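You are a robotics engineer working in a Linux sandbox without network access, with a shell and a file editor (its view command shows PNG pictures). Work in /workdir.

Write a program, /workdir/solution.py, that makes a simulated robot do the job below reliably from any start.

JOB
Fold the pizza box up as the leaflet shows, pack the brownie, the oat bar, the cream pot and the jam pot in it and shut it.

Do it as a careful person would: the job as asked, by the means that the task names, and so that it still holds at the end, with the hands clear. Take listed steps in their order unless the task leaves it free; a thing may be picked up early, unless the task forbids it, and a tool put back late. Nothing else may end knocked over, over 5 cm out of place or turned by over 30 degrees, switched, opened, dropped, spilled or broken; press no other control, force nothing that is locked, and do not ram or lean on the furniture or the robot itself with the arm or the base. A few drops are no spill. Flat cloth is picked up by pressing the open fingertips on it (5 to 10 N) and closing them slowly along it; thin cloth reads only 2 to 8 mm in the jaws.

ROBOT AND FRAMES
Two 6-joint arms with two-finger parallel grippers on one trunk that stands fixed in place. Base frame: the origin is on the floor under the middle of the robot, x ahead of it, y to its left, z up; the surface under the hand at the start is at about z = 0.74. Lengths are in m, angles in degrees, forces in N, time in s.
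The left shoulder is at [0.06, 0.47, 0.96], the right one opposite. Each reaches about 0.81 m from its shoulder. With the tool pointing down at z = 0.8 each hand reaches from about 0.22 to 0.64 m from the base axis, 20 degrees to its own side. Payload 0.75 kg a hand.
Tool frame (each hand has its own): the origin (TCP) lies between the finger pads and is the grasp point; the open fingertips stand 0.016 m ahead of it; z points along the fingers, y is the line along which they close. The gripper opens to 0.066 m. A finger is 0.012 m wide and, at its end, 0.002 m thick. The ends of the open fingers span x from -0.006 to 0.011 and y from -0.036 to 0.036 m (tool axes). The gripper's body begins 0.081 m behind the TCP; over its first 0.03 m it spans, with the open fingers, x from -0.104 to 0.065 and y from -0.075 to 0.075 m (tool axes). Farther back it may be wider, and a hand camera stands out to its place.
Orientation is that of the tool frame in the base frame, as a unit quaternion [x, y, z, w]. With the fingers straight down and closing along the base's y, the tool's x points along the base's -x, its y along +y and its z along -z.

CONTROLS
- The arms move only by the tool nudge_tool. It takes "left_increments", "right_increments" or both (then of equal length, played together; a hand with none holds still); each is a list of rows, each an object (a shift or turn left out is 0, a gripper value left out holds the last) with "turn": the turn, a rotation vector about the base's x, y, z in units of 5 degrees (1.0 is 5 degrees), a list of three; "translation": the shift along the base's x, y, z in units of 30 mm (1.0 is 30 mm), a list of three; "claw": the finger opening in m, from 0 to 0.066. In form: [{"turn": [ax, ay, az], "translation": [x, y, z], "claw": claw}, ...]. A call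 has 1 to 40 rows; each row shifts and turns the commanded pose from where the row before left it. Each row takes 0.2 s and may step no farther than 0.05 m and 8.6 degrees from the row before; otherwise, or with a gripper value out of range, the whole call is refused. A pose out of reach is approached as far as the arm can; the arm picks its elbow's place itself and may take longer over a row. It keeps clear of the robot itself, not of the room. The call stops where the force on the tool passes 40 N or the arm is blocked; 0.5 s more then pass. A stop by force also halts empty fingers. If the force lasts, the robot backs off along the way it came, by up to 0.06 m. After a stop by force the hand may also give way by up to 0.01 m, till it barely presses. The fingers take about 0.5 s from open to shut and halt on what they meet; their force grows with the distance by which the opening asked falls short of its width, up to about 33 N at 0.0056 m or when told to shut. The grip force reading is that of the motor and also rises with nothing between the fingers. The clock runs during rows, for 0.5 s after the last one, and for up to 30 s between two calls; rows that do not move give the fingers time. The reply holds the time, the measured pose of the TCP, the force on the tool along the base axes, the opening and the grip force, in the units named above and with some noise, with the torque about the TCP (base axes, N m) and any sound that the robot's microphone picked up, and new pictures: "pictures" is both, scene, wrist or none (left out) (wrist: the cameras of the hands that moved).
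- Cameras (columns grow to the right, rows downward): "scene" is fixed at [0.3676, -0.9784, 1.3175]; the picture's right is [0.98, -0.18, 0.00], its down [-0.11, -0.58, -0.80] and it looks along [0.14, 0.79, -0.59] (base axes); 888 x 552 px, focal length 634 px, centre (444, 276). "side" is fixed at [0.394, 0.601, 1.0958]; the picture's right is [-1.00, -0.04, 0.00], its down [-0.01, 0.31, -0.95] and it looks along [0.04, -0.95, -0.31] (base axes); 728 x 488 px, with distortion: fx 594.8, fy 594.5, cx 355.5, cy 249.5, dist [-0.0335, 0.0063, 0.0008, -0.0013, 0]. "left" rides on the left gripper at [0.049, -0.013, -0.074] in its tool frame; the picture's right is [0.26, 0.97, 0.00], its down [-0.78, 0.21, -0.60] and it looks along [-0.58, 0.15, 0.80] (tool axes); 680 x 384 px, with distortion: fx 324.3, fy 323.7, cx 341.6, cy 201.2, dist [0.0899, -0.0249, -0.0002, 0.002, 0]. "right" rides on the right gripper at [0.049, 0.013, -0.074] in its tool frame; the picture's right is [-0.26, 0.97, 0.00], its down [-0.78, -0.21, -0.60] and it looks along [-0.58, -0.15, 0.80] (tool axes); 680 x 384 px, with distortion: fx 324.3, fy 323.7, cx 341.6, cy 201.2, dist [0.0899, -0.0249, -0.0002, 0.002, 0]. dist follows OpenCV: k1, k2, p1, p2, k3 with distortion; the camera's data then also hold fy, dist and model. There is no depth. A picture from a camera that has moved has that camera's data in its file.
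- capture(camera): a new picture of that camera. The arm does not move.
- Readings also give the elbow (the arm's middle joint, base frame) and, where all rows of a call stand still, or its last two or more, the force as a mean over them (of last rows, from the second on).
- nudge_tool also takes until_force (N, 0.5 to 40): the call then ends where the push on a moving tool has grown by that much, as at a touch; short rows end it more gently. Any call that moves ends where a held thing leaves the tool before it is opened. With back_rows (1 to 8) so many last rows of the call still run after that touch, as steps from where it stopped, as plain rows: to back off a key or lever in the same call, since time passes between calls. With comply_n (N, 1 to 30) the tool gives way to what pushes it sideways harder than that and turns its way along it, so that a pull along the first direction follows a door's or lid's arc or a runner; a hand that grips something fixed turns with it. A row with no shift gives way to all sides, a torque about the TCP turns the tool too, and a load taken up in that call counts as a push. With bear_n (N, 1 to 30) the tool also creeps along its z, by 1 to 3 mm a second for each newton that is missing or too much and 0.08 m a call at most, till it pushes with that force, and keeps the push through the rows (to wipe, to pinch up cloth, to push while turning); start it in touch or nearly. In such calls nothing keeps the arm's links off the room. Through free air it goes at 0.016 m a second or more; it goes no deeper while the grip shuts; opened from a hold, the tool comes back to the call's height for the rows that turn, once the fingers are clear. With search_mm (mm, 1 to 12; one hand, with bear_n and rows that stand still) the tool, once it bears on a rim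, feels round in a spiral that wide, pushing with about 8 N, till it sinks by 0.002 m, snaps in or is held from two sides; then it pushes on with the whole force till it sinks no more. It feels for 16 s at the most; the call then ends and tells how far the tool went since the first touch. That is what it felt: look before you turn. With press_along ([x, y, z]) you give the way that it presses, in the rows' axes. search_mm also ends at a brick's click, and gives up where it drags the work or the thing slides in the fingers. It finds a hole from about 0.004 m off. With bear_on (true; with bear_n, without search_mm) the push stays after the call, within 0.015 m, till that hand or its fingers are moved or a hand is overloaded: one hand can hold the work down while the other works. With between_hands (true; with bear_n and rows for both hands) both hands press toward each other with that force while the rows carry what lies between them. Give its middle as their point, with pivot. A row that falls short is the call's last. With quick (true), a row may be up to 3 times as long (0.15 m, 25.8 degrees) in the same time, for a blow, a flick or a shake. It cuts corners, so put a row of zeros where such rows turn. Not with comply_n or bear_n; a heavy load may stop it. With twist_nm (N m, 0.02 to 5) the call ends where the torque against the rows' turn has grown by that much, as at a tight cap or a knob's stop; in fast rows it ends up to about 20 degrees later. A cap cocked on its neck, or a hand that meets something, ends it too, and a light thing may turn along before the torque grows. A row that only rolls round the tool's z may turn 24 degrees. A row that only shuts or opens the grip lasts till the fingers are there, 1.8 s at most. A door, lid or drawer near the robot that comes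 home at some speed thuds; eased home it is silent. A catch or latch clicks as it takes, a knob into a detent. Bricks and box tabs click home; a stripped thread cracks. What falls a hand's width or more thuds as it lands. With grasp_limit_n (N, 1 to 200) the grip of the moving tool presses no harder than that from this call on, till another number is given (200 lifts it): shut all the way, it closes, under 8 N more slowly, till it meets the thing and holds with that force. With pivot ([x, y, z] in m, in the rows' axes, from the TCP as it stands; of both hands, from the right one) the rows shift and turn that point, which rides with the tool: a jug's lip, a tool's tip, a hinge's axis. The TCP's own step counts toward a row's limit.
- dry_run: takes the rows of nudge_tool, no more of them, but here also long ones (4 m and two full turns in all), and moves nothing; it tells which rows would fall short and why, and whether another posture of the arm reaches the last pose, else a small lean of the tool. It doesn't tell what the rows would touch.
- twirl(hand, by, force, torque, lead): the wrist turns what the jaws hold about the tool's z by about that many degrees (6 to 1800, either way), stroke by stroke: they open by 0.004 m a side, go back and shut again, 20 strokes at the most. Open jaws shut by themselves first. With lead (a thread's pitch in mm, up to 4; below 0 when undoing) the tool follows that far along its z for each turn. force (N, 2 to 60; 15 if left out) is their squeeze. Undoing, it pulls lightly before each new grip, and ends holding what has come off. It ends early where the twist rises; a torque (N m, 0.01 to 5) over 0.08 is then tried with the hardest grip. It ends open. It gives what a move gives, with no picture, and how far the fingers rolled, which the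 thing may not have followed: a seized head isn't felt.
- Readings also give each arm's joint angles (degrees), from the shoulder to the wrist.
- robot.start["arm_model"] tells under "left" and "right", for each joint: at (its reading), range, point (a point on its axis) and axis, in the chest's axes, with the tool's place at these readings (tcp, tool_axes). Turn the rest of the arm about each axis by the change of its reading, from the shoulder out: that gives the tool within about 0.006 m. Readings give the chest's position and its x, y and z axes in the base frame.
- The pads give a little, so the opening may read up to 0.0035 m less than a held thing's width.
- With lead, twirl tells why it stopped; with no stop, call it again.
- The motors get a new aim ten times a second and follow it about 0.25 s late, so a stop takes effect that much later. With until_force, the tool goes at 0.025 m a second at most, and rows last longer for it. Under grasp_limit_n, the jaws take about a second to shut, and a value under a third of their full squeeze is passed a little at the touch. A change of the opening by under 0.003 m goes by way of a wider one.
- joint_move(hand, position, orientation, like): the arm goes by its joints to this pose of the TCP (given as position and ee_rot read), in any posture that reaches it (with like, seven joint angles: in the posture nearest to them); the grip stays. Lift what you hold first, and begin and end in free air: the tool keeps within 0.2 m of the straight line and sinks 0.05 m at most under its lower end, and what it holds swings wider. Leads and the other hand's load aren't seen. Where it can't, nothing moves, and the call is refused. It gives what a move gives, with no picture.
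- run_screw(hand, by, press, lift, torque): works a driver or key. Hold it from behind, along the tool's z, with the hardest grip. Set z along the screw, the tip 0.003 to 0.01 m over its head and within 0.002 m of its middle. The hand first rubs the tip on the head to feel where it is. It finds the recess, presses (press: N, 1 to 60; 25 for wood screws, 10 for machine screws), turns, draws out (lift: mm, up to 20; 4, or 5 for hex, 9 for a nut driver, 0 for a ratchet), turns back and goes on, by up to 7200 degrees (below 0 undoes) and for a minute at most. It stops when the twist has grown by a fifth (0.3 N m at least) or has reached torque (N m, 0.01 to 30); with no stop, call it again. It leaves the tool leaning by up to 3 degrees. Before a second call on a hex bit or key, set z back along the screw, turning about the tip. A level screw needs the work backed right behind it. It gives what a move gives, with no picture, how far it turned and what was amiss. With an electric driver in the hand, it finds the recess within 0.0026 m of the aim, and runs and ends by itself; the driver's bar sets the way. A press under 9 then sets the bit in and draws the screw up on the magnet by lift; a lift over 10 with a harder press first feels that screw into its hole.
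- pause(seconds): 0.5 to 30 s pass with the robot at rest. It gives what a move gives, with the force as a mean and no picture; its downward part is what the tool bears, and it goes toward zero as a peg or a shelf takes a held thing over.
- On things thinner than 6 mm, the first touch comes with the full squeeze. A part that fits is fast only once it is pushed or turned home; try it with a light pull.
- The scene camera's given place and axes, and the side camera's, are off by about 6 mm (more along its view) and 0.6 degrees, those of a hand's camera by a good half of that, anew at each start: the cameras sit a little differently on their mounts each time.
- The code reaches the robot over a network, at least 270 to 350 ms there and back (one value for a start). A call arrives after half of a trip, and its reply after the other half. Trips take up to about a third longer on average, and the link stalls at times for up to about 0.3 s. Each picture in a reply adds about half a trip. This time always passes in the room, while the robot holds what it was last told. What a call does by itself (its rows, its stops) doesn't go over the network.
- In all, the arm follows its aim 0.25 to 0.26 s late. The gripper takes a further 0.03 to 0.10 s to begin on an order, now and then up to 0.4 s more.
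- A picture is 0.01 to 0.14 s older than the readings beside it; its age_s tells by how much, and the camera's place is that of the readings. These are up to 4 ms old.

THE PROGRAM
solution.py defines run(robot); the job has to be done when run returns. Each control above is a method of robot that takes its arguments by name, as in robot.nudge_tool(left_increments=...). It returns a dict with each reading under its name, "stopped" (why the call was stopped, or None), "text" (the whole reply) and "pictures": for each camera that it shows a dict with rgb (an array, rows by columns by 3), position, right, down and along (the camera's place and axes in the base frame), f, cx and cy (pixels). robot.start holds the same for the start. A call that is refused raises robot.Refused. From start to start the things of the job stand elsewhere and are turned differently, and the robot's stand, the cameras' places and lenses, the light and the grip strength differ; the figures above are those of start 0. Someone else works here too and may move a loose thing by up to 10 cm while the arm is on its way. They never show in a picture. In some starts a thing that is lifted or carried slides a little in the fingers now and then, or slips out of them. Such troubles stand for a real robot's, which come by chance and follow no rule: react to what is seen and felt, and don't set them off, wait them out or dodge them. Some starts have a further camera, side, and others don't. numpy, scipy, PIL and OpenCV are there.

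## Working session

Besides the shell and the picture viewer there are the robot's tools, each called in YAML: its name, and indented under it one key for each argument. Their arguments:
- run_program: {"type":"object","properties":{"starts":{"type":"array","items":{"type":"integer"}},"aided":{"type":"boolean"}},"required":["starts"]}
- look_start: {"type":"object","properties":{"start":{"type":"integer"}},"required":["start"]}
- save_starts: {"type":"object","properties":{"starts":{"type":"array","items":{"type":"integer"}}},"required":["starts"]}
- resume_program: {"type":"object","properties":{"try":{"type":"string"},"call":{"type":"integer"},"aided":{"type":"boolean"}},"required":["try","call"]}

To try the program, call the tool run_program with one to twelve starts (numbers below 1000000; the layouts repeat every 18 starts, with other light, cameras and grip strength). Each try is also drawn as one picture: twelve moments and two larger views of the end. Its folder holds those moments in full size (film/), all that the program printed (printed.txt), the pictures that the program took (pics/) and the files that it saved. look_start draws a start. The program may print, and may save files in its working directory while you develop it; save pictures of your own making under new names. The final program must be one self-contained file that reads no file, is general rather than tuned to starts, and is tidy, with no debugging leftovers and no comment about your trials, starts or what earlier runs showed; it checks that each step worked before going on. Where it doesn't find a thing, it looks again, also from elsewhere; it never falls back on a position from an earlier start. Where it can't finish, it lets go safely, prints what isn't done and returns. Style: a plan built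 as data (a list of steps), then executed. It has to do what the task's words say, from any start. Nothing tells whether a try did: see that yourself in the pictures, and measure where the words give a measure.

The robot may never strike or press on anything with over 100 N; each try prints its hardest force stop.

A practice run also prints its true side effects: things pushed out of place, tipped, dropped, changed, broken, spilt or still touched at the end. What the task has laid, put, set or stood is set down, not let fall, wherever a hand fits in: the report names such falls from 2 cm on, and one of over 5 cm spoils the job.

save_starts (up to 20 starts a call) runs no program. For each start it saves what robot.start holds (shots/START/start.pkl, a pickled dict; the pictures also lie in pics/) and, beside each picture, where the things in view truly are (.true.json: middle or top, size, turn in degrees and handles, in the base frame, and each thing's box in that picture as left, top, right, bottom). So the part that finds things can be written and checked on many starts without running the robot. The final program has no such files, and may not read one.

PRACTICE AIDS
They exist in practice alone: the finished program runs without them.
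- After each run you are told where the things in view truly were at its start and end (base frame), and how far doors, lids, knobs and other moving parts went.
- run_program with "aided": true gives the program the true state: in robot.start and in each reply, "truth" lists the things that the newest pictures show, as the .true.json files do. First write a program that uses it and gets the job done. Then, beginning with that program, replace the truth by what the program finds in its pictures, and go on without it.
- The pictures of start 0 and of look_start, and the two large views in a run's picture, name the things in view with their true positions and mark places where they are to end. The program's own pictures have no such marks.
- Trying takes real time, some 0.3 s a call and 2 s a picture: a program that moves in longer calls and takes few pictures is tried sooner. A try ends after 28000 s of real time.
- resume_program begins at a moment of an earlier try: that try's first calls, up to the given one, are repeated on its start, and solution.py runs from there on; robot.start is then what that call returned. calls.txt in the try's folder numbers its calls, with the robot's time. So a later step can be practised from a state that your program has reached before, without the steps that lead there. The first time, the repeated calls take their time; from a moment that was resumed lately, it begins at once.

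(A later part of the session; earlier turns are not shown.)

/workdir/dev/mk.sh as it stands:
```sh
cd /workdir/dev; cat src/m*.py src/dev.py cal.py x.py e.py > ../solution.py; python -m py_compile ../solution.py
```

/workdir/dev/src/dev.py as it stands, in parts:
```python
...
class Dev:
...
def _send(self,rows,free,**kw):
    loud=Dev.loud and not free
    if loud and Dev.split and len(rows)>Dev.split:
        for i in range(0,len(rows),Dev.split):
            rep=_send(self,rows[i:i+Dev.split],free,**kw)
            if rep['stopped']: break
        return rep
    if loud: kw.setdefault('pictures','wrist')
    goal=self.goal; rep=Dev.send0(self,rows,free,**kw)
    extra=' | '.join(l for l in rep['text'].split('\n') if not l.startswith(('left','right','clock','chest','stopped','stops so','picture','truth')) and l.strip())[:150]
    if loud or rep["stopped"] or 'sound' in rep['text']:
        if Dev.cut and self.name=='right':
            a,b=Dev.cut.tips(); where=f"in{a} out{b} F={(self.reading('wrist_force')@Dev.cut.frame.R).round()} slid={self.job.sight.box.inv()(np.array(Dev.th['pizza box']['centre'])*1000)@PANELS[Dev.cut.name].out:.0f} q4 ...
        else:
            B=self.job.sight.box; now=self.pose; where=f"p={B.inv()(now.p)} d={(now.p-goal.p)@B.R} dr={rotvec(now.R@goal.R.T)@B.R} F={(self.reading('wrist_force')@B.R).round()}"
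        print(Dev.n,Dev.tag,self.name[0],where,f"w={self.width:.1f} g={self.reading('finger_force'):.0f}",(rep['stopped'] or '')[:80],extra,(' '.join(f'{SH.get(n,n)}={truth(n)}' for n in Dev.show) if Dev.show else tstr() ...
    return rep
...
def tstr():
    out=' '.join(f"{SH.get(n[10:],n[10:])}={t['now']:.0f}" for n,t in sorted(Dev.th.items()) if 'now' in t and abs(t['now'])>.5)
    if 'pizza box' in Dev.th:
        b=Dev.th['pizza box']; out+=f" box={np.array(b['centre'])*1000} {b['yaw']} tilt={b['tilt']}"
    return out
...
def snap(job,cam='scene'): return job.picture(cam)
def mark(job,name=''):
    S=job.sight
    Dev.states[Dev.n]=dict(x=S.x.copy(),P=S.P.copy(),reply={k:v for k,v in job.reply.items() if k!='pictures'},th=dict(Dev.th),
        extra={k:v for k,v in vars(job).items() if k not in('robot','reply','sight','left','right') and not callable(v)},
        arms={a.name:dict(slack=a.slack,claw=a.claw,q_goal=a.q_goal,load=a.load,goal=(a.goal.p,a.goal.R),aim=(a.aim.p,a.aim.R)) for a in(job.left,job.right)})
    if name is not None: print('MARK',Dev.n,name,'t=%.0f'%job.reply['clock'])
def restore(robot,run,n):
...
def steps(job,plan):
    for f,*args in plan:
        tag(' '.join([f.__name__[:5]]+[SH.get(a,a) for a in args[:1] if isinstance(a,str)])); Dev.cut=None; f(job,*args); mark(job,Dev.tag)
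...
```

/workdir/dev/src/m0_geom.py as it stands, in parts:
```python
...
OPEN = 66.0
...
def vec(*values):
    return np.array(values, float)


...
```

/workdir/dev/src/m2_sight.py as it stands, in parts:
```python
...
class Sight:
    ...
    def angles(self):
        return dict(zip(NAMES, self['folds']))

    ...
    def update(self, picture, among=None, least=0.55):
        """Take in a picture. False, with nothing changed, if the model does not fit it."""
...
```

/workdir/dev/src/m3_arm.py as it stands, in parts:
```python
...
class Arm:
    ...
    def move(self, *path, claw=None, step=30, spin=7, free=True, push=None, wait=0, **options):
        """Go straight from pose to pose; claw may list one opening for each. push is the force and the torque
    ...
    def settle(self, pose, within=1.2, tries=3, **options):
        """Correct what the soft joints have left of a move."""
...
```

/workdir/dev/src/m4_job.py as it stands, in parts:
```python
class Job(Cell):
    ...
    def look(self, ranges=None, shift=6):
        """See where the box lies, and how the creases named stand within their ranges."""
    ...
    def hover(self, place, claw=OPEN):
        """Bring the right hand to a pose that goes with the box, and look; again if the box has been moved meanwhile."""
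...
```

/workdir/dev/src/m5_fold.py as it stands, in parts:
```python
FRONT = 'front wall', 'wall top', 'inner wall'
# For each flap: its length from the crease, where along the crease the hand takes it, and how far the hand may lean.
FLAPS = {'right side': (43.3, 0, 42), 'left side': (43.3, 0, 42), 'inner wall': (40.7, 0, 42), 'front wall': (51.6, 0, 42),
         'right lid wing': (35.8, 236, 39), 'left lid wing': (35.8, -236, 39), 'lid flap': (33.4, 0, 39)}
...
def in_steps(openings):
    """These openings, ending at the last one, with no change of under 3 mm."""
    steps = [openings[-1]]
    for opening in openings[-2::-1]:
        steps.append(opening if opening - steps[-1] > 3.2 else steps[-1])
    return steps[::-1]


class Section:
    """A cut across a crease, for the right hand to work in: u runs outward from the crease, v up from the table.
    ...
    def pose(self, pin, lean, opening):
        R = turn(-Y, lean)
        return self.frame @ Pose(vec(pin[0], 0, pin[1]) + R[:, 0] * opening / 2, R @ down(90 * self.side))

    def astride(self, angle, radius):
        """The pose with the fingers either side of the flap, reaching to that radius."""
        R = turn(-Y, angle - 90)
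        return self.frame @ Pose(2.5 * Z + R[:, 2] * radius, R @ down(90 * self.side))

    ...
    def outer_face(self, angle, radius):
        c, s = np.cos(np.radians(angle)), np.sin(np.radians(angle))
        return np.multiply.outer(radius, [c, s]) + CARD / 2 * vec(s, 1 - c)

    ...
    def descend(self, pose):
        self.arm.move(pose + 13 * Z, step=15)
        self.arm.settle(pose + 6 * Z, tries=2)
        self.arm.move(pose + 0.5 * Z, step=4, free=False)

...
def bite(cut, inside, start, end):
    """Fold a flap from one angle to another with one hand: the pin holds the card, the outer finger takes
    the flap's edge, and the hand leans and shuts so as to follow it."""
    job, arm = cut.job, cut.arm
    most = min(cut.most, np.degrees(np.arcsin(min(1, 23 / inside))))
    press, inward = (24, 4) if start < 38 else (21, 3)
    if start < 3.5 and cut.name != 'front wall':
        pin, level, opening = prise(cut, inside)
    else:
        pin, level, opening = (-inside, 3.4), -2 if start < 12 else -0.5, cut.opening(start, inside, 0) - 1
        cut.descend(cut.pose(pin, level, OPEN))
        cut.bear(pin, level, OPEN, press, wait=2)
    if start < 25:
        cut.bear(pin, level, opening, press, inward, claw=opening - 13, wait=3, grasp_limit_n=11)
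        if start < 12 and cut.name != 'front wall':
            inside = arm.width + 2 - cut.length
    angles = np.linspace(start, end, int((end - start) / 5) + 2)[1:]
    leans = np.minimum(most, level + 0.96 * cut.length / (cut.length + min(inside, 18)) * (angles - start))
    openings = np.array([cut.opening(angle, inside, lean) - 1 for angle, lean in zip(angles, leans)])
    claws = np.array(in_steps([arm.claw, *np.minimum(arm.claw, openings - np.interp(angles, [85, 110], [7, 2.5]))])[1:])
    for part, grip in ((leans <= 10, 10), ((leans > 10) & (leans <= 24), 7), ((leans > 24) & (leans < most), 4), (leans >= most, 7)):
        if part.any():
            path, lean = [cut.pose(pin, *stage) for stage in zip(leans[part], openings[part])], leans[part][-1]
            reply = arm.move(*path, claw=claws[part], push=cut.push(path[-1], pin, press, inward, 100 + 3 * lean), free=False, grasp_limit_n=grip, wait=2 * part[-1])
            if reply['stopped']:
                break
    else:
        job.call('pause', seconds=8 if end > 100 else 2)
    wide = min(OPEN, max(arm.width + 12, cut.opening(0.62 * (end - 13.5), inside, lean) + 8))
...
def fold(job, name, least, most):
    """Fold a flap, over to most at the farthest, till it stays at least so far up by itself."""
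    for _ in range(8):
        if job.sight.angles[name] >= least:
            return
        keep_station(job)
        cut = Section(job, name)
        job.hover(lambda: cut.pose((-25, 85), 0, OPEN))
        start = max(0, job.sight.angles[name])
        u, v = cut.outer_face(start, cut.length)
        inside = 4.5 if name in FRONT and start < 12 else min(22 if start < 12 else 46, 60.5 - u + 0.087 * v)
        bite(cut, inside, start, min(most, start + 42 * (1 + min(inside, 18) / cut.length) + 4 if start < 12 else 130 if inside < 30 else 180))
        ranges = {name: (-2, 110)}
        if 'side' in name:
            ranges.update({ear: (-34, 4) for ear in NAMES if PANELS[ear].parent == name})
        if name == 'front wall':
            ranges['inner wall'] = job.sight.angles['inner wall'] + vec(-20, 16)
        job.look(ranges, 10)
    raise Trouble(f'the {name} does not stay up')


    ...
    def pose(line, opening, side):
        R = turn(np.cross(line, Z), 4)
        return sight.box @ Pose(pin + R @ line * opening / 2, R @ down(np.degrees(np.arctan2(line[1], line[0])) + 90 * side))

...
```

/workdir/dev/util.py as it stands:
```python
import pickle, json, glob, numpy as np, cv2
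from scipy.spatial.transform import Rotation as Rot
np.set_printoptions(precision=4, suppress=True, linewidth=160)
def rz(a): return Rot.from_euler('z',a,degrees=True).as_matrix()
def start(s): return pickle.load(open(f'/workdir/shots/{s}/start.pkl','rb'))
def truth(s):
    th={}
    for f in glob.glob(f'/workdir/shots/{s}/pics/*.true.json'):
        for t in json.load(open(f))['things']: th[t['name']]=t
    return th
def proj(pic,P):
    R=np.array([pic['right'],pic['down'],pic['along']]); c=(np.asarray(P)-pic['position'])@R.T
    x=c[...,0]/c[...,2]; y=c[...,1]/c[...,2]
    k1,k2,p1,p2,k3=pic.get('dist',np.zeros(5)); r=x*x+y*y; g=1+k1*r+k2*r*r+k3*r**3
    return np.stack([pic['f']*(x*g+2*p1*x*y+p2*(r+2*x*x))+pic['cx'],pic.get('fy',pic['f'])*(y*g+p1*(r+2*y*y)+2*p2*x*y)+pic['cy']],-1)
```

```bash
cd /workdir/runs; head -c -2600 055_start0/printed.txt | cut -c1-170
```

```text
  see 175 fold_ RFE  RS=90/90 RFE=45/45 box=[ 432. -276.  170.] e=[0.9 0.2] t=348
  see 189 fold_ RFE  RS=88/88 RFE=79/78 box=[ 428. -277.  171.] e=[ 0.3 -0. ] t=377
MARK 189 fold_ RFE t=377
  see 204 fold_ LFE  LS=87/88 LFE=44/44 box=[ 424. -281.  170.] e=[-0.4  0.4] t=403
  see 218 fold_ LFE  LS=80/81 LFE=74/74 box=[ 424. -283.  170.] e=[-0.1 -0.1] t=431
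MARK 218 fold_ LFE t=431
227 fold_ LBE r p=[-53.6  99.1   3.5] d=[-0.1  6.7 -0.8] dr=[ 0.9 -0.1 -3.6] F=[2. 3. 1.] w=12.2 g=0 stopped in row 17 (right hand): the held thing left the tool; the com
  see 233 fold_ LBE  LS=87/88 LBE=37/37 box=[ 416. -271.  172.] e=[-1.1 -0.6] t=458
  see 247 fold_ LBE  LS=77/77 LBE=79/79 box=[ 417. -273.  172.] e=[-1.5 -1. ] t=487
MARK 247 fold_ LBE t=487
  see 262 fold_ RBE  RS=89/89 RBE=36/35 box=[ 421. -266.  172.] e=[-1.4 -0.4] t=513
  see 276 fold_ RBE  RS=87/88 RBE=76/75 box=[ 417. -266.  173.] e=[-0.4 -1. ] t=543
MARK 276 fold_ RBE t=543
282 fold IW r in[-3.6  6. ] out[62.1  1.1] F=[-9.  6.  2.] slid=-0 q4=-4,69 w=65.9 g=0   FW=0.6 WT=0.1 IW=0.1
283 fold IW r in[-2.8  5.7] out[62.5  1. ] F=[-3.  1. 20.] slid=-0 q4=-4,68 w=65.5 g=0   FW=0.6 WT=0.1 IW=0.1
284 fold IW r in[-3.7  3.4] out[61.8  2.9] F=[12. -8. 22.] slid=-0 q4=-2,63 w=65.5 g=0   FW=-0.1 WT=0.7 IW=0.1
285 fold IW r in[-3.9  3.9] out[62.   0.8] F=[-3.  0. 22.] slid=-0 q4=-3,66 w=65.9 g=0   FW=-0.1 WT=0.8 IW=0.1
286 fold IW r in[-5.6  3.6] out[38.8  1.1] F=[ 1.  0. 24.] slid=-2 q4=-4,65 w=44.4 g=6   FW=-0.2 WT=0.7 IW=0.1
287 fold IW r in[-5.7  3.4] out[38.7  2.9] F=[ 9. -6. 25.] slid=-2 q4=-2,61 w=44.4 g=5   FW=-0.2 WT=1.1 IW=2.5
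288 fold IW r in[-6.2  3.5] out[42.3  3.1] F=[-6.  4. 23.] slid=-3 q4=-2,61 w=48.5 g=0   FW=-0.2 WT=1.0 IW=1.2
289 fold IW r in[-6.2  3.8] out[42.3  1.1] F=[-6.  4. 24.] slid=-3 q4=-4,65 w=48.5 g=0   FW=-0.2 WT=0.8 IW=1.2
290 fold IW r in[-5.2  3.5] out[39.1  1.1] F=[16. -7. 25.] slid=-2 q4=-4,65 w=44.4 g=10   FW=-0.2 WT=0.7 IW=1.1
291 fold IW r in[-5.7  3.6] out[37.8  9.8] F=[12. -6. 26.] slid=-2 q4=6,51 w=44.0 g=9   FW=-0.3 WT=5.0 IW=8.9
292 fold IW r in[-5.9  4. ] out[34.1 21.5] F=[12. -6. 23.] slid=-2 q4=29,36 w=43.7 g=8   FW=-0.4 WT=10.9 IW=19.4
293 fold IW r in[-5.9  4.4] out[27.3 31.5] F=[ 9. -3. 23.] slid=-2 q4=68,33 w=42.9 g=2   FW=-0.3 WT=11.1 IW=36.4
295 fold IW r in[-6.1  4.4] out[35.3 38.4] F=[-6.  7. 15.] slid=-2 q4=67,33 w=53.6 g=0   FW=-0.2 WT=0.9 IW=17.0
  see 298 fold IW  IW=18/17 box=[ 415. -268.  173.] e=[0.5 0.3] t=581
302 fold IW r in[-23.1   4.2] out[42.8  3.7] F=[ 1. -1.  2.] slid=-0 q4=-2,60 w=65.9 g=0   FW=-0.2 WT=0.8 IW=17.0
303 fold IW r in[-23.3   3.6] out[42.2  3. ] F=[ 7. -7. 28.] slid=-0 q4=-2,59 w=65.5 g=0   FW=-0.1 WT=0.8 IW=17.0
304 fold IW r in[-23.7   3.6] out[38.5  3.5] F=[16. -9. 23.] slid=-0 q4=-2,58 w=62.2 g=9   FW=-0.1 WT=0.9 IW=18.0
305 fold IW r in[-23.6   3.6] out[35.4 13.7] F=[15. -9. 24.] slid=-0 q4=7,47 w=59.9 g=9   FW=-0.1 WT=4.1 IW=30.3
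306 fold IW r in[-23.7   3.8] out[28.3 25.1] F=[14. -8. 22.] slid=-0 q4=27,35 w=56.2 g=8   FW=-0.2 WT=9.1 IW=45.5
307 fold IW r in[-23.9   4.5] out[ 4.9 30. ] F=[ 6. -5. 21.] slid=-1 q4=76,34 w=38.5 g=0   FW=-0.1 WT=8.1 IW=90.2
308 fold IW r in[-23.    4.7] out[-13.1  13.6] F=[ 9. -5. 22.] slid=-1 q4=79,35 w=13.3 g=0   FW=-0.1 WT=9.6 IW=135.5
310 fold IW r in[-23.4   4.6] out[19.4 43.9] F=[-9.  5. 18.] slid=-2 q4=76,35 w=58.1 g=0   FW=-0.1 WT=1.7 IW=82.3
  see 313 fold IW  IW=84/82 box=[ 415. -269.  173.] e=[-0.4  0.6] t=617
MARK 313 fold IW t=617
320 fold FW r in[-5.1  4.4] out[60.8  2.1] F=[ 2. -0.  3.] slid=-16 q4=-3,57 w=65.9 g=0   FW=-0.5 WT=-0.7 IW=66.0
321 fold FW r in[-5.3  3.6] out[60.6  1.5] F=[10. -8. 28.] slid=-16 q4=-3,56 w=65.9 g=0   FW=0.2 WT=-0.1 IW=66.1
322 fold FW r in[-5.3  3.3] out[37.9  1.5] F=[ 4. -2. 27.] slid=-16 q4=-3,56 w=43.3 g=0   FW=0.2 WT=0.9 IW=79.3
323 fold FW r in[-5.2  3.3] out[37.5  7.9] F=[ 5. -4. 28.] slid=-16 q4=5,47 w=42.9 g=0   FW=0.3 WT=2.9 IW=87.8
324 fold FW r in[-5.3  3.7] out[34.5 17.7] F=[ 6. -6. 24.] slid=-16 q4=25,35 w=42.2 g=0   FW=0.3 WT=3.5 IW=99.4
325 fold FW r in[-5.7  4.8] out[25.1 32. ] F=[ 7. -5. 19.] slid=-16 q4=77,36 w=41.1 g=0   FW=0.1 WT=4.1 IW=112.3
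327 fold FW r in[-5.6  4.7] out[33.3 39.9] F=[-6.  4. 16.] slid=-16 q4=77,36 w=52.5 g=0   FW=0.1 WT=1.6 IW=97.6
  see 330 fold FW  FW=2/0 IW=82/82 box=[ 410. -287.  173.] e=[-0.7 -0. ] t=645
336 fold FW r in[-0.6 27.5] out[ 1.3 27.4] F=[4. 5. 2.] slid=-2 q4=-5,35 w=1.9 g=33   FW=0.3 WT=1.5 IW=82.3
337 fold FW r in[-26.2  27.6] out[-24.3  27.5] F=[5. 4. 1.] slid=-27 q4=-5,39 w=1.9 g=33   FW=0.3 WT=1.4 IW=82.3
338 fold FW r in[-40.8  28.1] out[-10.9  26.8] F=[-1. -0. -0.] slid=-27 q4=-5,39 w=30.0 g=0   FW=0.3 WT=1.4 IW=82.3
  see 341 fold FW  RS=87/88 box=[ 439. -277.  170.] e=[-0.3 -0.3] t=664
348 fold FW r in[-4.8  3.8] out[61.1  1.3] F=[-1.  0.  2.] slid=-31 q4=-3,60 w=65.9 g=0   FW=0.0 WT=-0.9 IW=34.4
349 fold FW r in[-4.7  3.4] out[60.7  1.4] F=[ 6. -7. 30.] slid=-31 q4=-3,59 w=65.5 g=0   FW=-0.1 WT=0.6 IW=34.4
350 fold FW r in[-4.8  3. ] out[41.4  1.3] F=[ 7. -3. 28.] slid=-31 q4=-3,59 w=46.2 g=1   FW=-0.1 WT=1.4 IW=51.0
351 fold FW r in[-4.9  3.2] out[36.6  7.7] F=[ 8. -4. 28.] slid=-31 q4=5,49 w=41.8 g=0   FW=-0.1 WT=2.9 IW=64.7
352 fold FW r in[-4.6  3.6] out[33.8 17.1] F=[ 6. -5. 26.] slid=-31 q4=24,37 w=40.7 g=0   FW=-0.1 WT=3.8 IW=76.7
353 fold FW r in[-5.4  4.6] out[24.8 31.3] F=[ 7. -5. 20.] slid=-32 q4=74,36 w=40.3 g=0   FW=-0.1 WT=5.1 IW=91.6
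355 fold FW r in[-5.1  4.6] out[32.7 38.8] F=[-4.  3. 14.] slid=-33 q4=74,37 w=51.1 g=0   FW=-0.0 WT=2.3 IW=74.8
  see 358 fold FW  FW=-1/0 IW=54/51 box=[ 432. -310.  169.] e=[-0.2  0. ] t=692
366 fold FW r in[ 0.8 28.1] out[ 2.7 28. ] F=[-3. -2.  0.] slid=-1 q4=-6,36 w=1.9 g=33   FW=0.1 WT=1.3 IW=50.6
367 fold FW r in[-1.7 29.5] out[ 0.2 29.4] F=[4. 6. 2.] slid=-4 q4=-5,38 w=1.9 g=33   FW=0.1 WT=1.3 IW=50.5
368 fold FW r in[-16.1  30.1] out[13.9 28.4] F=[-1.  0.  0.] slid=-4 q4=-5,38 w=30.0 g=0   FW=0.1 WT=1.3 IW=50.5
  see 371 fold FW  RS=86/87 box=[ 441. -273.  170.] e=[-0.7  0.1] t=715
378 fold FW r in[-4.4  6.2] out[61.5  4.2] F=[-8.  7.  6.] slid=-0 q4=-3,61 w=65.9 g=0   FW=-1.5 WT=-3.2 IW=9.8
379 fold FW r in[-3.   4.8] out[62.1  3. ] F=[ 4. -4. 29.] slid=-0 q4=-3,61 w=65.1 g=0   FW=-1.6 WT=-3.8 IW=5.2
380 fold FW r in[-0.5  3.7] out[54.3  3. ] F=[16. -7. 23.] slid=-7 q4=-2,59 w=54.8 g=5   FW=-0.1 WT=-3.8 IW=4.0
381 fold FW r in[0.8 3.1] out[44.2  8.2] F=[16. -7. 23.] slid=-12 q4=5,50 w=43.7 g=0   FW=0.1 WT=-0.1 IW=27.0
382 fold FW r in[-0.2  3.5] out[37.8 16.8] F=[11. -6. 25.] slid=-13 q4=23,38 w=40.3 g=0   FW=0.1 WT=-0.0 IW=27.1
383 fold FW r in[-3.6  4.6] out[26.5 30.8] F=[ 8. -3. 22.] slid=-16 q4=73,36 w=40.0 g=0   FW=0.0 WT=0.0 IW=27.2
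385 fold FW r in[-4.4  4.5] out[32.4 37.7] F=[-4.  4. 17.] slid=-17 q4=74,36 w=49.6 g=0   FW=0.1 WT=0.0 IW=27.2
  see 388 fold FW  FW=-1/0 IW=30/27 box=[ 435. -290.  169.] e=[-0.4  0.4] t=743
392 fold FW r in[-3.9  5.2] out[62.   3.4] F=[ 4. -3.  4.] slid=1 q4=-3,58 w=65.9 g=0   FW=-1.3 WT=-2.9 IW=4.3
393 fold FW r in[-3.7  4.6] out[62.2  3. ] F=[ 6. -7. 29.] slid=1 q4=-3,57 w=65.9 g=0   FW=-1.3 WT=-2.9 IW=4.1
394 fold FW r in[-1.8  4. ] out[53.7  3.2] F=[13. -6. 22.] slid=-8 q4=-3,56 w=55.5 g=4   FW=-0.3 WT=-3.5 IW=3.8
395 fold FW r in[0.5 3.1] out[40.5  7.8] F=[12. -5. 23.] slid=-12 q4=5,47 w=40.3 g=0   FW=0.1 WT=-0.1 IW=24.5
396 fold FW r in[0.2 3.5] out[38.  16.8] F=[13. -7. 19.] slid=-12 q4=24,36 w=40.0 g=0   FW=0.1 WT=-0.1 IW=24.8
397 fold FW r in[-3.5  4.3] out[26.2 30.5] F=[ 9. -3. 18.] slid=-16 q4=75,36 w=39.6 g=0   FW=0.0 WT=-0.0 IW=24.8
399 fold FW r in[-4.   4.4] out[32.8 37.6] F=[-4.  8. 15.] slid=-16 q4=76,37 w=49.6 g=0   FW=0.1 WT=0.0 IW=24.9
  see 402 fold FW  FW=-0/0 IW=26/25 box=[ 428. -305.  170.] e=[-0.7  0.9] t=767
410 fold FW r in[ 0.7 28.1] out[ 2.6 28. ] F=[ 0.  0. -0.] slid=-1 q4=-6,35 w=1.9 g=32   FW=0.0 WT=0.0 IW=24.9
411 fold FW r in[-3.4 28.2] out[-1.5 28.1] F=[3. 5. 2.] slid=-6 q4=-6,37 w=1.9 g=33   FW=0.0 WT=0.0 IW=24.9
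412 fold FW r in[-16.4  29.3] out[13.5 27.4] F=[ 1.  0. -1.] slid=-5 q4=-6,37 w=30.0 g=0   FW=0.0 WT=0.0 IW=24.9
  see 415 fold FW  RS=86/86 box=[ 438. -276.  169.] e=[-0.1  0.6] t=789
422 fold FW r in[-4.1  6.2] out[61.8  4.3] F=[-4.  4.  4.] slid=0 q4=-3,60 w=65.9 g=0   FW=-0.7 WT=-2.2 IW=7.3
423 fold FW r in[-3.4  4.5] out[62.1  2.9] F=[ 3. -3. 29.] slid=-1 q4=-2,60 w=65.5 g=0   FW=-1.4 WT=-3.0 IW=4.3
424 fold FW r in[-0.6  3.8] out[53.8  3. ] F=[ 17. -10.  23.] slid=-8 q4=-2,58 w=54.4 g=5   FW=-0.1 WT=-3.4 IW=3.5
425 fold FW r in[2.  3.2] out[42.5  8. ] F=[15. -8. 24.] slid=-13 q4=5,49 w=40.7 g=0   FW=0.1 WT=0.0 IW=24.1
426 fold FW r in[0.8 3.6] out[38.5 16.8] F=[15. -8. 22.] slid=-14 q4=23,38 w=40.0 g=0   FW=0.1 WT=0.0 IW=24.2
427 fold FW r in[-3.9  4.6] out[26.  30.6] F=[ 9. -4. 20.] slid=-18 q4=74,36 w=39.6 g=0   FW=0.0 WT=0.1 IW=24.3
429 fold FW r in[-4.8  4.3] out[32.1 37.4] F=[-5.  5. 18.] slid=-19 q4=74,37 w=49.6 g=0   FW=0.1 WT=0.1 IW=24.3
  see 432 fold FW  FW=-0/0 IW=25/24 box=[ 429. -295.  169.] e=[0.1 0.4] t=818
435 fold FW r in[-3.1  5.3] out[62.8  3.3] F=[-6.  5.  7.] slid=-0 q4=-3,57 w=65.9 g=0   FW=-1.3 WT=-2.8 IW=3.8
436 fold FW r in[-1.9  4.5] out[63.2  3.1] F=[ 1. -3. 28.] slid=1 q4=-3,56 w=65.1 g=0   FW=-1.2 WT=-2.8 IW=4.0
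437 fold FW r in[1.8 3.4] out[54.7  2.9] F=[12. -4. 22.] slid=-8 q4=-2,55 w=52.9 g=5   FW=0.2 WT=-3.3 IW=3.2
438 fold FW r in[4.  3.3] out[45.5  8.4] F=[15. -7. 24.] slid=-11 q4=6,47 w=41.8 g=0   FW=0.1 WT=0.1 IW=23.6
439 fold FW r in[1.5 3.4] out[39.3 17.3] F=[11. -6. 23.] slid=-14 q4=27,35 w
```

```bash
cd /workdir/dev; python - <<'E'
p='src/m5_fold.py'; s=open(p).read()
s=s.replace("        self.arm.move(pose + 13 * Z, step=15)\n","        self.arm.move(pose + 62 * Z, pose + 13 * Z, step=15)\n")
s+='''

def straighten(job, name):
    """Set a side wall upright again after its ears have pushed it out."""
    sight, arm = job.sight, job.right
    if sight.angles[name] >= 85:
        return
    cut = Section(job, name)
    job.hover(lambda: cut.astride(90, 95))
    hold = cut.astride(sight.angles[name], 25)
    arm.move(hold + 40 * Z, hold, claw=30, step=10)
    arm.move(arm.goal, claw=0, wait=3, free=False)
    arm.move(cut.astride(96, 24), spin=3, free=False, wait=3)
    arm.move(cut.astride(89, 25), arm.goal, claw=[0, 30], spin=3, wait=3, free=False)
    arm.move(arm.goal + 40 * Z, cut.astride(90, 95), claw=[30, OPEN])
    job.look({name: (74, 96)})
'''.replace("arm.move(cut.astride(89, 25), arm.goal, claw=[0, 30]","arm.move(cut.astride(89, 25), cut.astride(89, 25), claw=[0, 30]")
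open(p,'w').write(s)
E
cat > e.py <<'E'
def main(robot):
    job=restore(robot,'055_start0',313)
    steps(job,[(straighten,'left side'),(straighten,'right side')])
    Dev.loud=True; Dev.show=FRONT
    cut=Section(job,'front wall'); job.hover(lambda: cut.pose((-25, 85), 0, OPEN))
    bite(cut,4.5,0,50); job.look({'front wall':(-2,60),'inner wall':(60,100)},10); print(tstr())
    a=job.sight.angles['front wall']; u, v = cut.outer_face(a, cut.length)
    bite(cut,min(46, 60.5 - u + 0.087 * v),a,92); job.look({'front wall':(10,80),'inner wall':(60,100)},10)
E
sh mk.sh
```

```text
(no output)
```

resume_program:
  try: "055_start0"
  call: 313
  aided: true

```text
start 0: the program ran to its end; ended at 695 s after 42 calls; force stops 0; side effects: none; picture: runs/056_start0/film.png
truly, at the start (base frame, m): pizza box middle [0.462, -0.25, 0.741], turned 169.0 degrees; brownie middle [0.557, 0.09, 0.757], turned -98.0 degrees; pizza box inside top [0.462, -0.252, 0.743], turned 169.0 degrees; oat bar middle [0.535, 0.0, 0.755], turned -15.0 degrees; cream pot middle [0.449, 0.113, 0.755], turned -102.0 degrees; jam pot middle [0.431, 0.025, 0.755], turned -102.0 degrees; pizza box right side middle [0.356, -0.23, 0.741], turned to 0.0 degrees (shut 90.0, open 0.0); pizza box right front ear middle [0.378, -0.116, 0.741], turned to -0.0 degrees (shut 90.0, open 0.0); pizza box front wall middle [0.484, -0.139, 0.741], turned to -0.0 degrees (shut 90.0, open 0.0); pizza box wall top middle [0.488, -0.114, 0.741], turned to 0.0 degrees (shut 90.0, open 0.0); pizza box right back ear middle [0.335, -0.34, 0.741], turned to 0.0 degrees (shut 90.0, open 0.0); pizza box back wall middle [0.441, -0.361, 0.741], turned to -0.0 degrees (shut 90.0, open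 0.0); pizza box inner wall middle [0.493, -0.09, 0.741], turned to 0.0 degrees (shut 90.0, open 0.0); snack tray middle [0.494, 0.057, 0.742], turned -102.0 degrees; pizza box left side middle [0.569, -0.27, 0.741], turned to 0.0 degrees (shut 90.0, open 0.0); pizza box left front ear middle [0.59, -0.157, 0.741], turned to -0.0 degrees (shut 90.0, open 0.0)
truly, at the end (base frame, m): pizza box middle [0.412, -0.289, 0.742], turned 173.0 degrees; brownie middle [0.557, 0.09, 0.757], turned -98.0 degrees; pizza box inside top [0.411, -0.291, 0.743], turned 173.0 degrees; oat bar middle [0.535, 0.0, 0.755], turned -15.0 degrees; cream pot middle [0.449, 0.113, 0.755], turned -102.0 degrees; jam pot middle [0.431, 0.025, 0.755], turned -102.0 degrees; pizza box inner wall middle [0.427, -0.166, 0.787], turned to 82.6 degrees (shut 90.0, open 0.0); pizza box wall top middle [0.428, -0.159, 0.766], turned to 1.4 degrees (shut 90.0, open 0.0); pizza box front wall middle [0.425, -0.18, 0.753], turned to 32.3 degrees (shut 90.0, open 0.0); pizza box left front ear middle [0.488, -0.202, 0.768], turned to 73.5 degrees (shut 90.0, open 0.0); pizza box right front ear middle [0.361, -0.188, 0.766], turned to 78.5 degrees (shut 90.0, open 0.0); pizza box left side middle [0.502, -0.3, 0.763], turned to 78.5 degrees (shut 90.0, open 0.0); pizza box right side middle [0.323, -0.278, 0.763], turned to 82.5 degrees (shut 90.0, open 0.0); pizza box left back ear middle [0.467, -0.39, 0.767], turned to 78.3 degrees (shut 90.0, open 0.0); pizza box right back ear middle [0.334, -0.375, 0.766], turned to 74.5 degrees (shut 90.0, open 0.0); pizza box back wall middle [0.397, -0.402, 0.742], turned to -0.1 degrees (shut 90.0, open 0.0)
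truly, parts that move: pizza box right side turns from 90 (shut) to 0 (open) degrees: 0 at the start, 0 to 90.7 on the way, 82.5 at the end; pizza box right front ear turns from 90 (shut) to 0 (open) degrees: -0 at the start, -23.3 to 133.8 on the way, 78.5 at the end; pizza box front wall turns from 90 (shut) to 0 (open) degrees: -0 at the start, -0.4 to 50.7 on the way, 32.3 at the end; pizza box wall top turns from 90 (shut) to 0 (open) degrees: 0 at the start, -0.1 to 11.1 on the way, 1.4 at the end; pizza box right back ear turns from 90 (shut) to 0 (open) degrees: 0 at the start, -23.3 to 128.1 on the way, 74.5 at the end; pizza box back wall turns from 90 (shut) to 0 (open) degrees: -0 at the start, -0.6 to 0.3 on the way, -0.1 at the end; pizza box inner wall turns from 90 (shut) to 0 (open) degrees: 0 at the start, 0 to 139.1 on the way, 82.6 at the end; pizza box left side turns from 90 (shut) to 0 (open) degrees: 0 at the start, 0 to 92.3 on the way, 78.5 at the end
  see 323 strai LS  LS=87/88 box=[ 417. -268.  173.] e=[-0.  0.] t=635
MARK 323 strai LS t=635
MARK 323 strai RS t=635
330 strai RS r in[-4.6  5.2] out[61.2  2.9] F=[ 2. -1.  2.] slid=-0 q4=-3,57 w=65.9 g=0   FW=0.0 WT=1.4 IW=82.2
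331 strai RS r in[-5.3  3.5] out[60.6  1.4] F=[ 9. -8. 29.] slid=-0 q4=-3,57 w=65.9 g=0   FW=0.0 WT=1.4 IW=82.2
332 strai RS r in[-5.4  3.5] out[51.2  1.9] F=[14. -7. 22.] slid=-0 q4=-3,56 w=56.6 g=10   FW=0.0 WT=1.9 IW=89.8
333 strai RS r in[-6.   3.4] out[49.9  9.3] F=[15. -8. 22.] slid=-1 q4=4,48 w=56.2 g=8   FW=8.6 WT=2.3 IW=89.8
334 strai RS r in[-5.9  4. ] out[45.3 24.3] F=[13. -7. 22.] slid=-1 q4=29,34 w=55.1 g=5   FW=26.1 WT=3.6 IW=89.8
335 strai RS r in[-5.   4.9] out[33.1 34.8] F=[10. -3. 20.] slid=-6 q4=69,34 w=48.5 g=7   FW=39.3 WT=4.2 IW=93.2
336 strai RS r in[-5.  5.] out[30.5 36.8] F=[ 8. -3. 21.] slid=-7 q4=76,36 w=47.7 g=6   FW=42.2 WT=4.4 IW=97.0
338 strai RS r in[-5.1  4.8] out[38.6 44.1] F=[-4.  6. 13.] slid=-7 q4=76,37 w=58.8 g=0   FW=21.4 WT=1.3 IW=88.3
  see 341 strai RS  FW=11/21 IW=98/83 LS=87/81 box=[ 419. -276.  173.] e=[ 2.6 -0.3] t=667
FW=21 IW=83 LBE=78 LFE=74 LS=81 RBE=75 RFE=78 RS=84 WT=1 box=[ 416. -276.  742.] 173.0 tilt=0
344 strai RS r in[-11.6   3.7] out[54.3  1.2] F=[-5.  4.  6.] slid=0 q4=-3,56 w=65.9 g=0   FW=21.4 WT=1.3 IW=82.5
345 strai RS r in[-11.4   3.5] out[54.5  1.3] F=[ 5. -4. 30.] slid=0 q4=-3,56 w=65.9 g=0   FW=21.3 WT=1.3 IW=82.5
346 strai RS r in[-11.7   3.6] out[45.5  1.6] F=[11. -6. 24.] slid=0 q4=-3,55 w=57.3 g=10   FW=21.5 WT=1.3 IW=82.5
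347 strai RS r in[-11.6   3.6] out[43.2 12.7] F=[11. -7. 25.] slid=0 q4=9,43 w=55.5 g=9   FW=36.4 WT=1.3 IW=82.5
348 strai RS r in[-11.6   4. ] out[38.  22.4] F=[ 9. -6. 22.] slid=0 q4=28,36 w=52.9 g=6   FW=50.7 WT=1.3 IW=82.5
349 strai RS r in[-9.9  5.3] out[27.3 36.4] F=[ 8. -2. 20.] slid=-12 q4=71,37 w=48.5 g=7   FW=39.4 WT=4.9 IW=93.8
350 strai RS r in[-10.7   5.2] out[24.  36.9] F=[11. -3. 25.] slid=-13 q4=77,38 w=47.0 g=9   FW=41.0 WT=4.6 IW=106.1
352 strai RS r in[-10.2   4.6] out[37.4 48. ] F=[-8.  9. 21.] slid=-13 q4=74,38 w=64.4 g=0   FW=32.4 WT=1.4 IW=82.6
  see 355 strai RS  FW=22/32 IW=74/83 RS=88/82 LS=86/78 box=[ 415. -289.  173.] e=[3. 0.] t=694
END FW=32 IW=83 LBE=78 LFE=74 LS=78 RBE=74 RFE=78 RS=82 WT=1 box=[ 412. -289.  742.] 173.0 tilt=0
```

```bash
cd /workdir/dev; python v.py 56 3 600 341:s:250,120,600,380 341:r 348:r 349:r 355:r 354:s:250,120,600,380 340:s:250,120,600,380
```

```text
(no output)
```

View /workdir/dev/a.png

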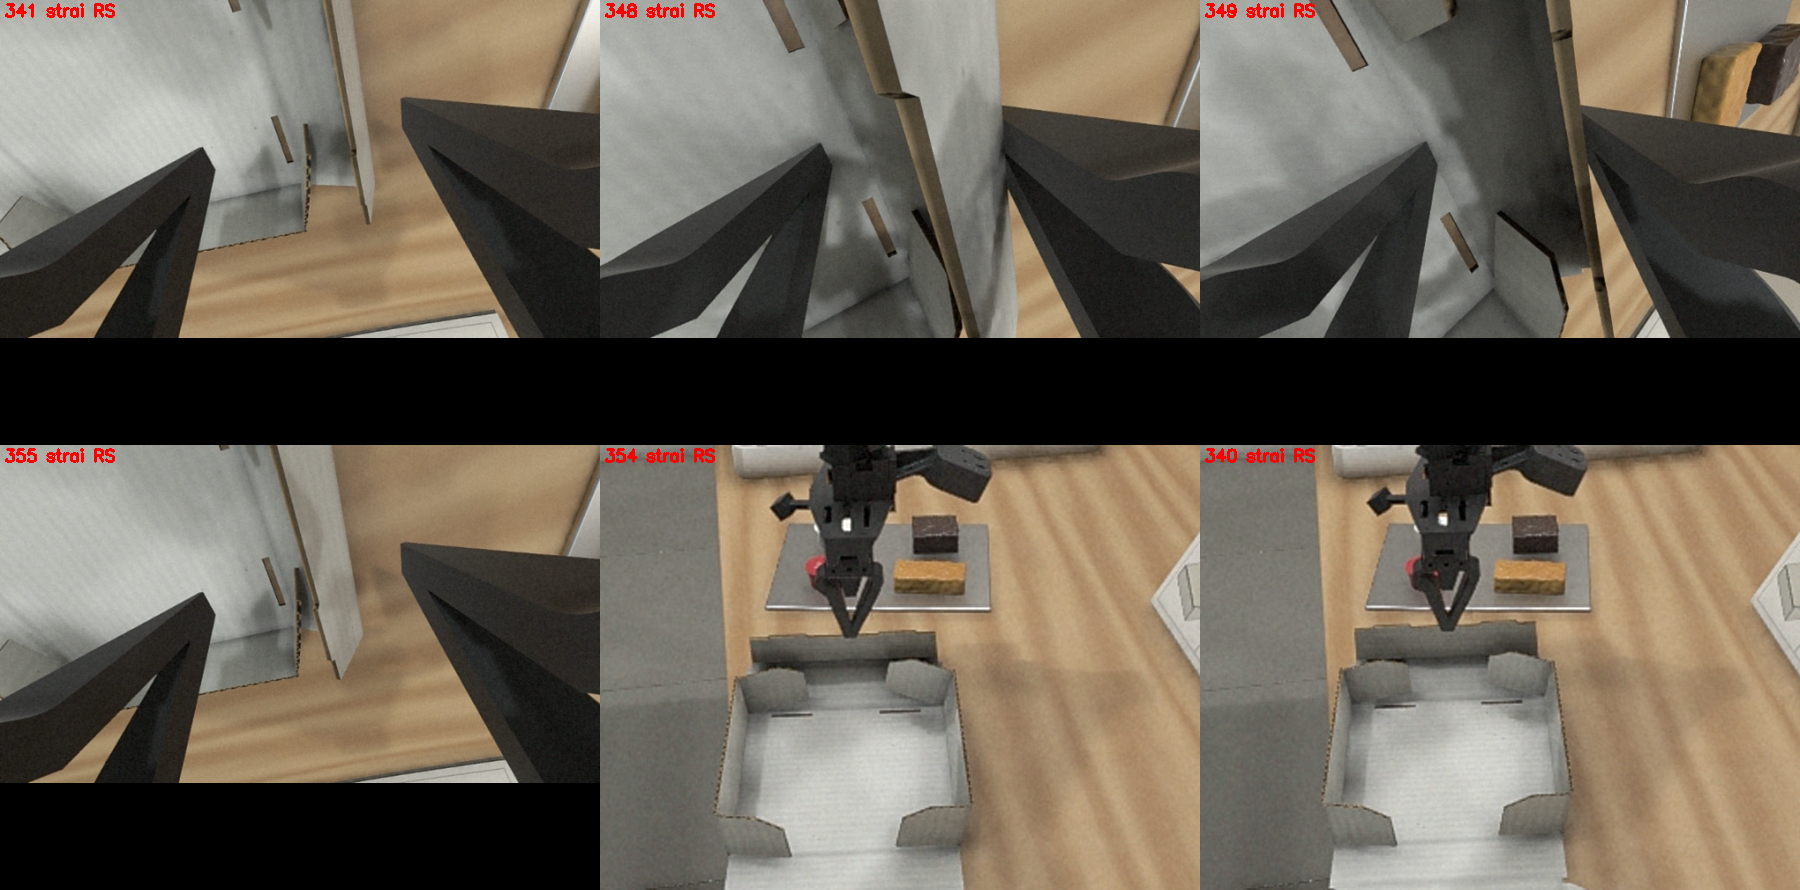

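```bash
cd /workdir/dev; python - <<'E'
p='src/m5_fold.py'; s=open(p).read()
s=s.replace("    claws = np.array(in_steps([arm.claw, *np.minimum(arm.claw, openings - np.interp(angles, [85, 110], [7, 2.5]))])[1:])\n",
"""    short = np.maximum(np.interp(leans, [8, 25], [7, 0.5 if start >= 12 else 5]), np.interp(angles, [90, 115], [0, 2.5]))
    claws = np.array(in_steps([arm.claw, *(openings - short)])[1:])
""")
s=s.replace("((leans > 24) & (leans < most), 4)","((leans > 24) & (leans < most), 3)")
s=s.replace("press, inward = (24, 4) if start < 38 else (21, 3)","press, inward = (24, 5) if start < 45 else (21, 3)")
s=s.replace("""            ranges['inner wall'] = job.sight.angles['inner wall'] + vec(-20, 16)
""","""            ranges.update({side: (68, 94) for side in SIDES})
""")
s=s.replace("FRONT = 'front wall', 'wall top', 'inner wall'\n","FRONT = 'front wall', 'wall top', 'inner wall'\nSIDES = 'right side', 'left side'\n")
s=s.replace("""        bite(cut, inside, start, min(most, start + 42 * (1 + min(inside, 18) / cut.length) + 4 if start < 12 else 130 if inside < 30 else 180))
""","""        rolled = start + 42 * (1 + min(inside, 18) / cut.length) + 4
        bite(cut, inside, start, min(most, rolled if rolled < 80 else 130 if inside < 30 else 180))
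""")
open(p,'w').write(s)
p='src/dev.py'; s=open(p).read()
s=s.replace("    loud=Dev.loud and not free\n","    loud=Dev.loud==3 or (Dev.loud and not free and (Dev.loud==2 or 'grasp_limit_n' in kw))\n")
open(p,'w').write(s)
E
cat > x.py <<'E'
def hook_point(a,h,r):
    d=lambda t: vec(np.cos(np.radians(t)),np.sin(np.radians(t)))
    return vec(0,1.5)+50.1*d(a)+r*d(a+h)+1.5*d(a+h-90)
def roll_in(job,r=30):
    S=job.sight; arm=job.right; cut=Section(job,'front wall'); a,h=S.angles['front wall'],S.angles['inner wall']
    p0=hook_point(a,h,r); job.hover(lambda: cut.pose(p0+[0,35],0,OPEN))
    arm.move(cut.pose(p0+[0,35],0,OPEN),cut.pose(p0+[1,6],0,OPEN),step=12); arm.settle(cut.pose(p0+[1,3],0,OPEN))
    Dev.loud=3; Dev.show=FRONT+('right front ear','left front ear')+SIDES
    for A,H in[(a+2,h+14),(a+12,h+22),(78,112),(88,122),(91,134)]:
        print('want',hook_point(A,H,r)); arm.move(cut.pose(hook_point(A,H,r),0,OPEN),step=4,wait=1)
    mark(job,'swept')
    tip=hook_point(91,134,r); ws=np.linspace(OPEN,1-tip[0],8)[1:]
    arm.move(*[cut.pose(tip,0,w) for w in ws],claw=ws,wait=1)
    for tip in[(-17,26),(-13,22),(-10,19)]:
        w=1.5-tip[0]; arm.move(cut.pose(tip,0,w),claw=w-2,step=3,wait=2)
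    arm.move(cut.pose((-8.5,18),0,10),claw=0,wait=4); mark(job,'squeezed')
    arm.move(arm.goal,claw=40,wait=3); Dev.loud=0
    arm.move(arm.goal+80*Z,step=12); snap(job); snap(job,'right'); print(tstr())
E
cat > e.py <<'E'
def main(robot):
    job=restore(robot,'056_start0',323)
    Dev.loud=1; Dev.show=FRONT
    steps(job,[(fold,'front wall',50,93),(roll_in,)])
E
sh mk.sh
```

```text
(no output)
```

resume_program:
  try: "056_start0"
  call: 323
  aided: true

```text
start 0: the program ran to its end; ended at 745 s after 62 calls; force stops 0; side effects: none; picture: runs/057_start0/film.png
truly, at the start (base frame, m): pizza box middle [0.462, -0.25, 0.741], turned 169.0 degrees; brownie middle [0.557, 0.09, 0.757], turned -98.0 degrees; pizza box inside top [0.462, -0.252, 0.743], turned 169.0 degrees; oat bar middle [0.535, 0.0, 0.755], turned -15.0 degrees; cream pot middle [0.449, 0.113, 0.755], turned -102.0 degrees; jam pot middle [0.431, 0.025, 0.755], turned -102.0 degrees; pizza box right side middle [0.356, -0.23, 0.741], turned to 0.0 degrees (shut 90.0, open 0.0); pizza box right front ear middle [0.378, -0.116, 0.741], turned to -0.0 degrees (shut 90.0, open 0.0); pizza box front wall middle [0.484, -0.139, 0.741], turned to -0.0 degrees (shut 90.0, open 0.0); pizza box wall top middle [0.488, -0.114, 0.741], turned to 0.0 degrees (shut 90.0, open 0.0); pizza box right back ear middle [0.335, -0.34, 0.741], turned to 0.0 degrees (shut 90.0, open 0.0); pizza box back wall middle [0.441, -0.361, 0.741], turned to -0.0 degrees (shut 90.0, open 0.0); pizza box inner wall middle [0.493, -0.09, 0.741], turned to 0.0 degrees (shut 90.0, open 0.0); snack tray middle [0.494, 0.057, 0.742], turned -102.0 degrees; pizza box left side middle [0.569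, -0.27, 0.741], turned to 0.0 degrees (shut 90.0, open 0.0); pizza box left front ear middle [0.59, -0.157, 0.741], turned to -0.0 degrees (shut 90.0, open 0.0)
truly, at the end (base frame, m): pizza box middle [0.408, -0.319, 0.742], turned 173.0 degrees; brownie middle [0.557, 0.09, 0.757], turned -98.0 degrees; pizza box inside top [0.408, -0.321, 0.743], turned 173.0 degrees; oat bar middle [0.535, 0.0, 0.755], turned -15.0 degrees; cream pot middle [0.449, 0.113, 0.755], turned -102.0 degrees; jam pot middle [0.431, 0.025, 0.755], turned -102.0 degrees; pizza box inner wall middle [0.424, -0.199, 0.796], turned to 66.5 degrees (shut 90.0, open 0.0); pizza box wall top middle [0.425, -0.194, 0.773], turned to -0.0 degrees (shut 90.0, open 0.0); pizza box front wall middle [0.422, -0.212, 0.756], turned to 43.2 degrees (shut 90.0, open 0.0); pizza box left front ear middle [0.481, -0.236, 0.765], turned to 82.0 degrees (shut 90.0, open 0.0); pizza box right front ear middle [0.36, -0.221, 0.764], turned to 84.4 degrees (shut 90.0, open 0.0); pizza box right side middle [0.322, -0.308, 0.763], turned to 88.1 degrees (shut 90.0, open 0.0); pizza box left side middle [0.496, -0.33, 0.763], turned to 85.8 degrees (shut 90.0, open 0.0); pizza box left back ear middle [0.46, -0.42, 0.765], turned to 78.1 degrees (shut 90.0, open 0.0); pizza box right back ear middle [0.333, -0.405, 0.764], turned to 74.3 degrees (shut 90.0, open 0.0); pizza box back wall middle [0.394, -0.431, 0.742], turned to -0.1 degrees (shut 90.0, open 0.0)
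truly, parts that move: pizza box right side turns from 90 (shut) to 0 (open) degrees: 0 at the start, 0 to 88.6 on the way, 88.1 at the end; pizza box right front ear turns from 90 (shut) to 0 (open) degrees: -0 at the start, -0 to 124.5 on the way, 84.4 at the end; pizza box front wall turns from 90 (shut) to 0 (open) degrees: -0 at the start, -0 to 94.5 on the way, 43.2 at the end; pizza box wall top turns from 90 (shut) to 0 (open) degrees: 0 at the start, -1.4 to 15.5 on the way, -0 at the end; pizza box right back ear turns from 90 (shut) to 0 (open) degrees: 0 at the start, 0 to 75 on the way, 74.3 at the end; pizza box back wall turns from 90 (shut) to 0 (open) degrees: -0 at the start, -0.9 to -0 on the way, -0.1 at the end; pizza box inner wall turns from 90 (shut) to 0 (open) degrees: 0 at the start, 0 to 124 on the way, 66.5 at the end; pizza box left side turns from 90 (shut) to 0 (open) degrees: 0 at the start, 0 to 92.3 on the way, 85.8 at the end
 q4=71,36 w=41.4 g=0   FW=92.5 WT=2.6 IW=82.4
361 fold FW r in[-21.    4.5] out[ 9.9 32.1] F=[ 8. -4. 22.] slid=-3 q4=77,38 w=41.4 g=0   FW=94.3 WT=4.3 IW=82.4
363 fold FW r in[-21.1   4.5] out[27. 48.] F=[-8.  5. 19.] slid=-3 q4=75,39 w=64.8 g=0   FW=52.8 WT=1.5 IW=82.4
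  see 366 fold FW  FW=53/53 RS=80/80 LS=77/78 LFE=73/78 box=[ 411. -289.  174.] e=[-0.5 -0.6] t=712
MARK 366 fold FW t=712
  see 369 roll_  LFE=73/78 box=[ 411. -289.  174.] e=[-0.3 -0.8] t=715
want [ 2.3 57.6]
372 roll_ r in[ 2.2 58.5] out[68.1 58.5] F=[ 2. -1.  4.] slid=-0 q4=-1,60 w=65.9 g=0   FW=53.6 WT=2.2 IW=97.9 RFE=80.1 LFE=78.3 RS=80.0 LS=77.5
want [-8.6 53.2]
373 roll_ r in[-7.8 54.1] out[58.1 54.2] F=[ 7. -6.  2.] slid=-0 q4=-2,58 w=65.9 g=0   FW=62.6 WT=2.9 IW=103.1 RFE=82.8 LFE=89.3 RS=80.0 LS=77.7
want [-19.4  46.8]
374 roll_ r in[-17.9  49.9] out[48.  50.3] F=[ 5. -3.  4.] slid=-0 q4=-2,56 w=65.9 g=0   FW=73.9 WT=3.3 IW=105.5 RFE=90.5 LFE=102.0 RS=82.0 LS=82.4
want [-25.   37.9]
375 roll_ r in[-28.1  35. ] out[37.8 34.7] F=[ 1. -0.  4.] slid=-0 q4=-2,54 w=65.9 g=0   FW=83.8 WT=5.1 IW=119.8 RFE=88.8 LFE=89.0 RS=86.7 LS=88.2
want [-23.1  31.4]
376 roll_ r in[-23.9  31.9] out[42.  31.7] F=[-6.  4.  5.] slid=3 q4=-2,54 w=65.9 g=0   FW=84.8 WT=5.5 IW=124.0 RFE=89.0 LFE=89.1 RS=87.9 LS=88.2
MARK 376 swept t=729
377 roll_ r in[-22.5  25.2] out[ 1.9 25.1] F=[ 6. -6. -0.] slid=-27 q4=-1,52 w=24.4 g=0   FW=53.6 WT=-0.1 IW=79.8 RFE=86.3 LFE=85.5 RS=88.6 LS=87.6
378 roll_ r in[-17.8  26. ] out[-0.8 26. ] F=[ 2. -4. -4.] slid=-38 q4=-2,51 w=17.0 g=1   FW=47.4 WT=-1.4 IW=70.5 RFE=85.5 LFE=84.3 RS=88.6 LS=87.2
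379 roll_ r in[-10.   28.1] out[ 2.9 28.2] F=[ 1. -2. -0.] slid=-30 q4=-2,51 w=12.9 g=1 stopped in row 4 (right hand): the held thing left the tool; the commanded pose   FW=48.8 WT=-0.4 IW=64.8 RFE=85.5 LFE=83.7 RS=88.4 LS=86.3
380 roll_ r in[-7.3 26.5] out[ 4.2 26.6] F=[-7.  8. 11.] slid=-30 q4=-2,51 w=11.5 g=12   FW=46.5 WT=7.3 IW=58.1 RFE=85.0 LFE=82.9 RS=88.2 LS=85.9
381 roll_ r in[-6.  25.2] out[ 5.5 25.4] F=[ 6. -5. 21.] slid=-30 q4=-1,50 w=11.5 g=34   FW=43.9 WT=15.5 IW=53.2 RFE=84.5 LFE=82.2 RS=88.1 LS=85.8
MARK 381 squeezed t=739
382 roll_ r in[-26.5  11.2] out[13.8 11.1] F=[ 1. -1.  2.] slid=-30 q4=-1,50 w=40.3 g=0   FW=43.2 WT=-0.0 IW=66.5 RFE=84.4 LFE=82.0 RS=88.1 LS=85.8
FW=43 IW=66 LBE=78 LFE=82 LS=86 RBE=74 RFE=84 RS=88 box=[ 408. -319.  742.] 173.0 tilt=0
MARK 385 roll_ t=744
END FW=43 IW=66 LBE=78 LFE=82 LS=86 RBE=74 RFE=84 RS=88 box=[ 408. -319.  742.] 173.0 tilt=0
```

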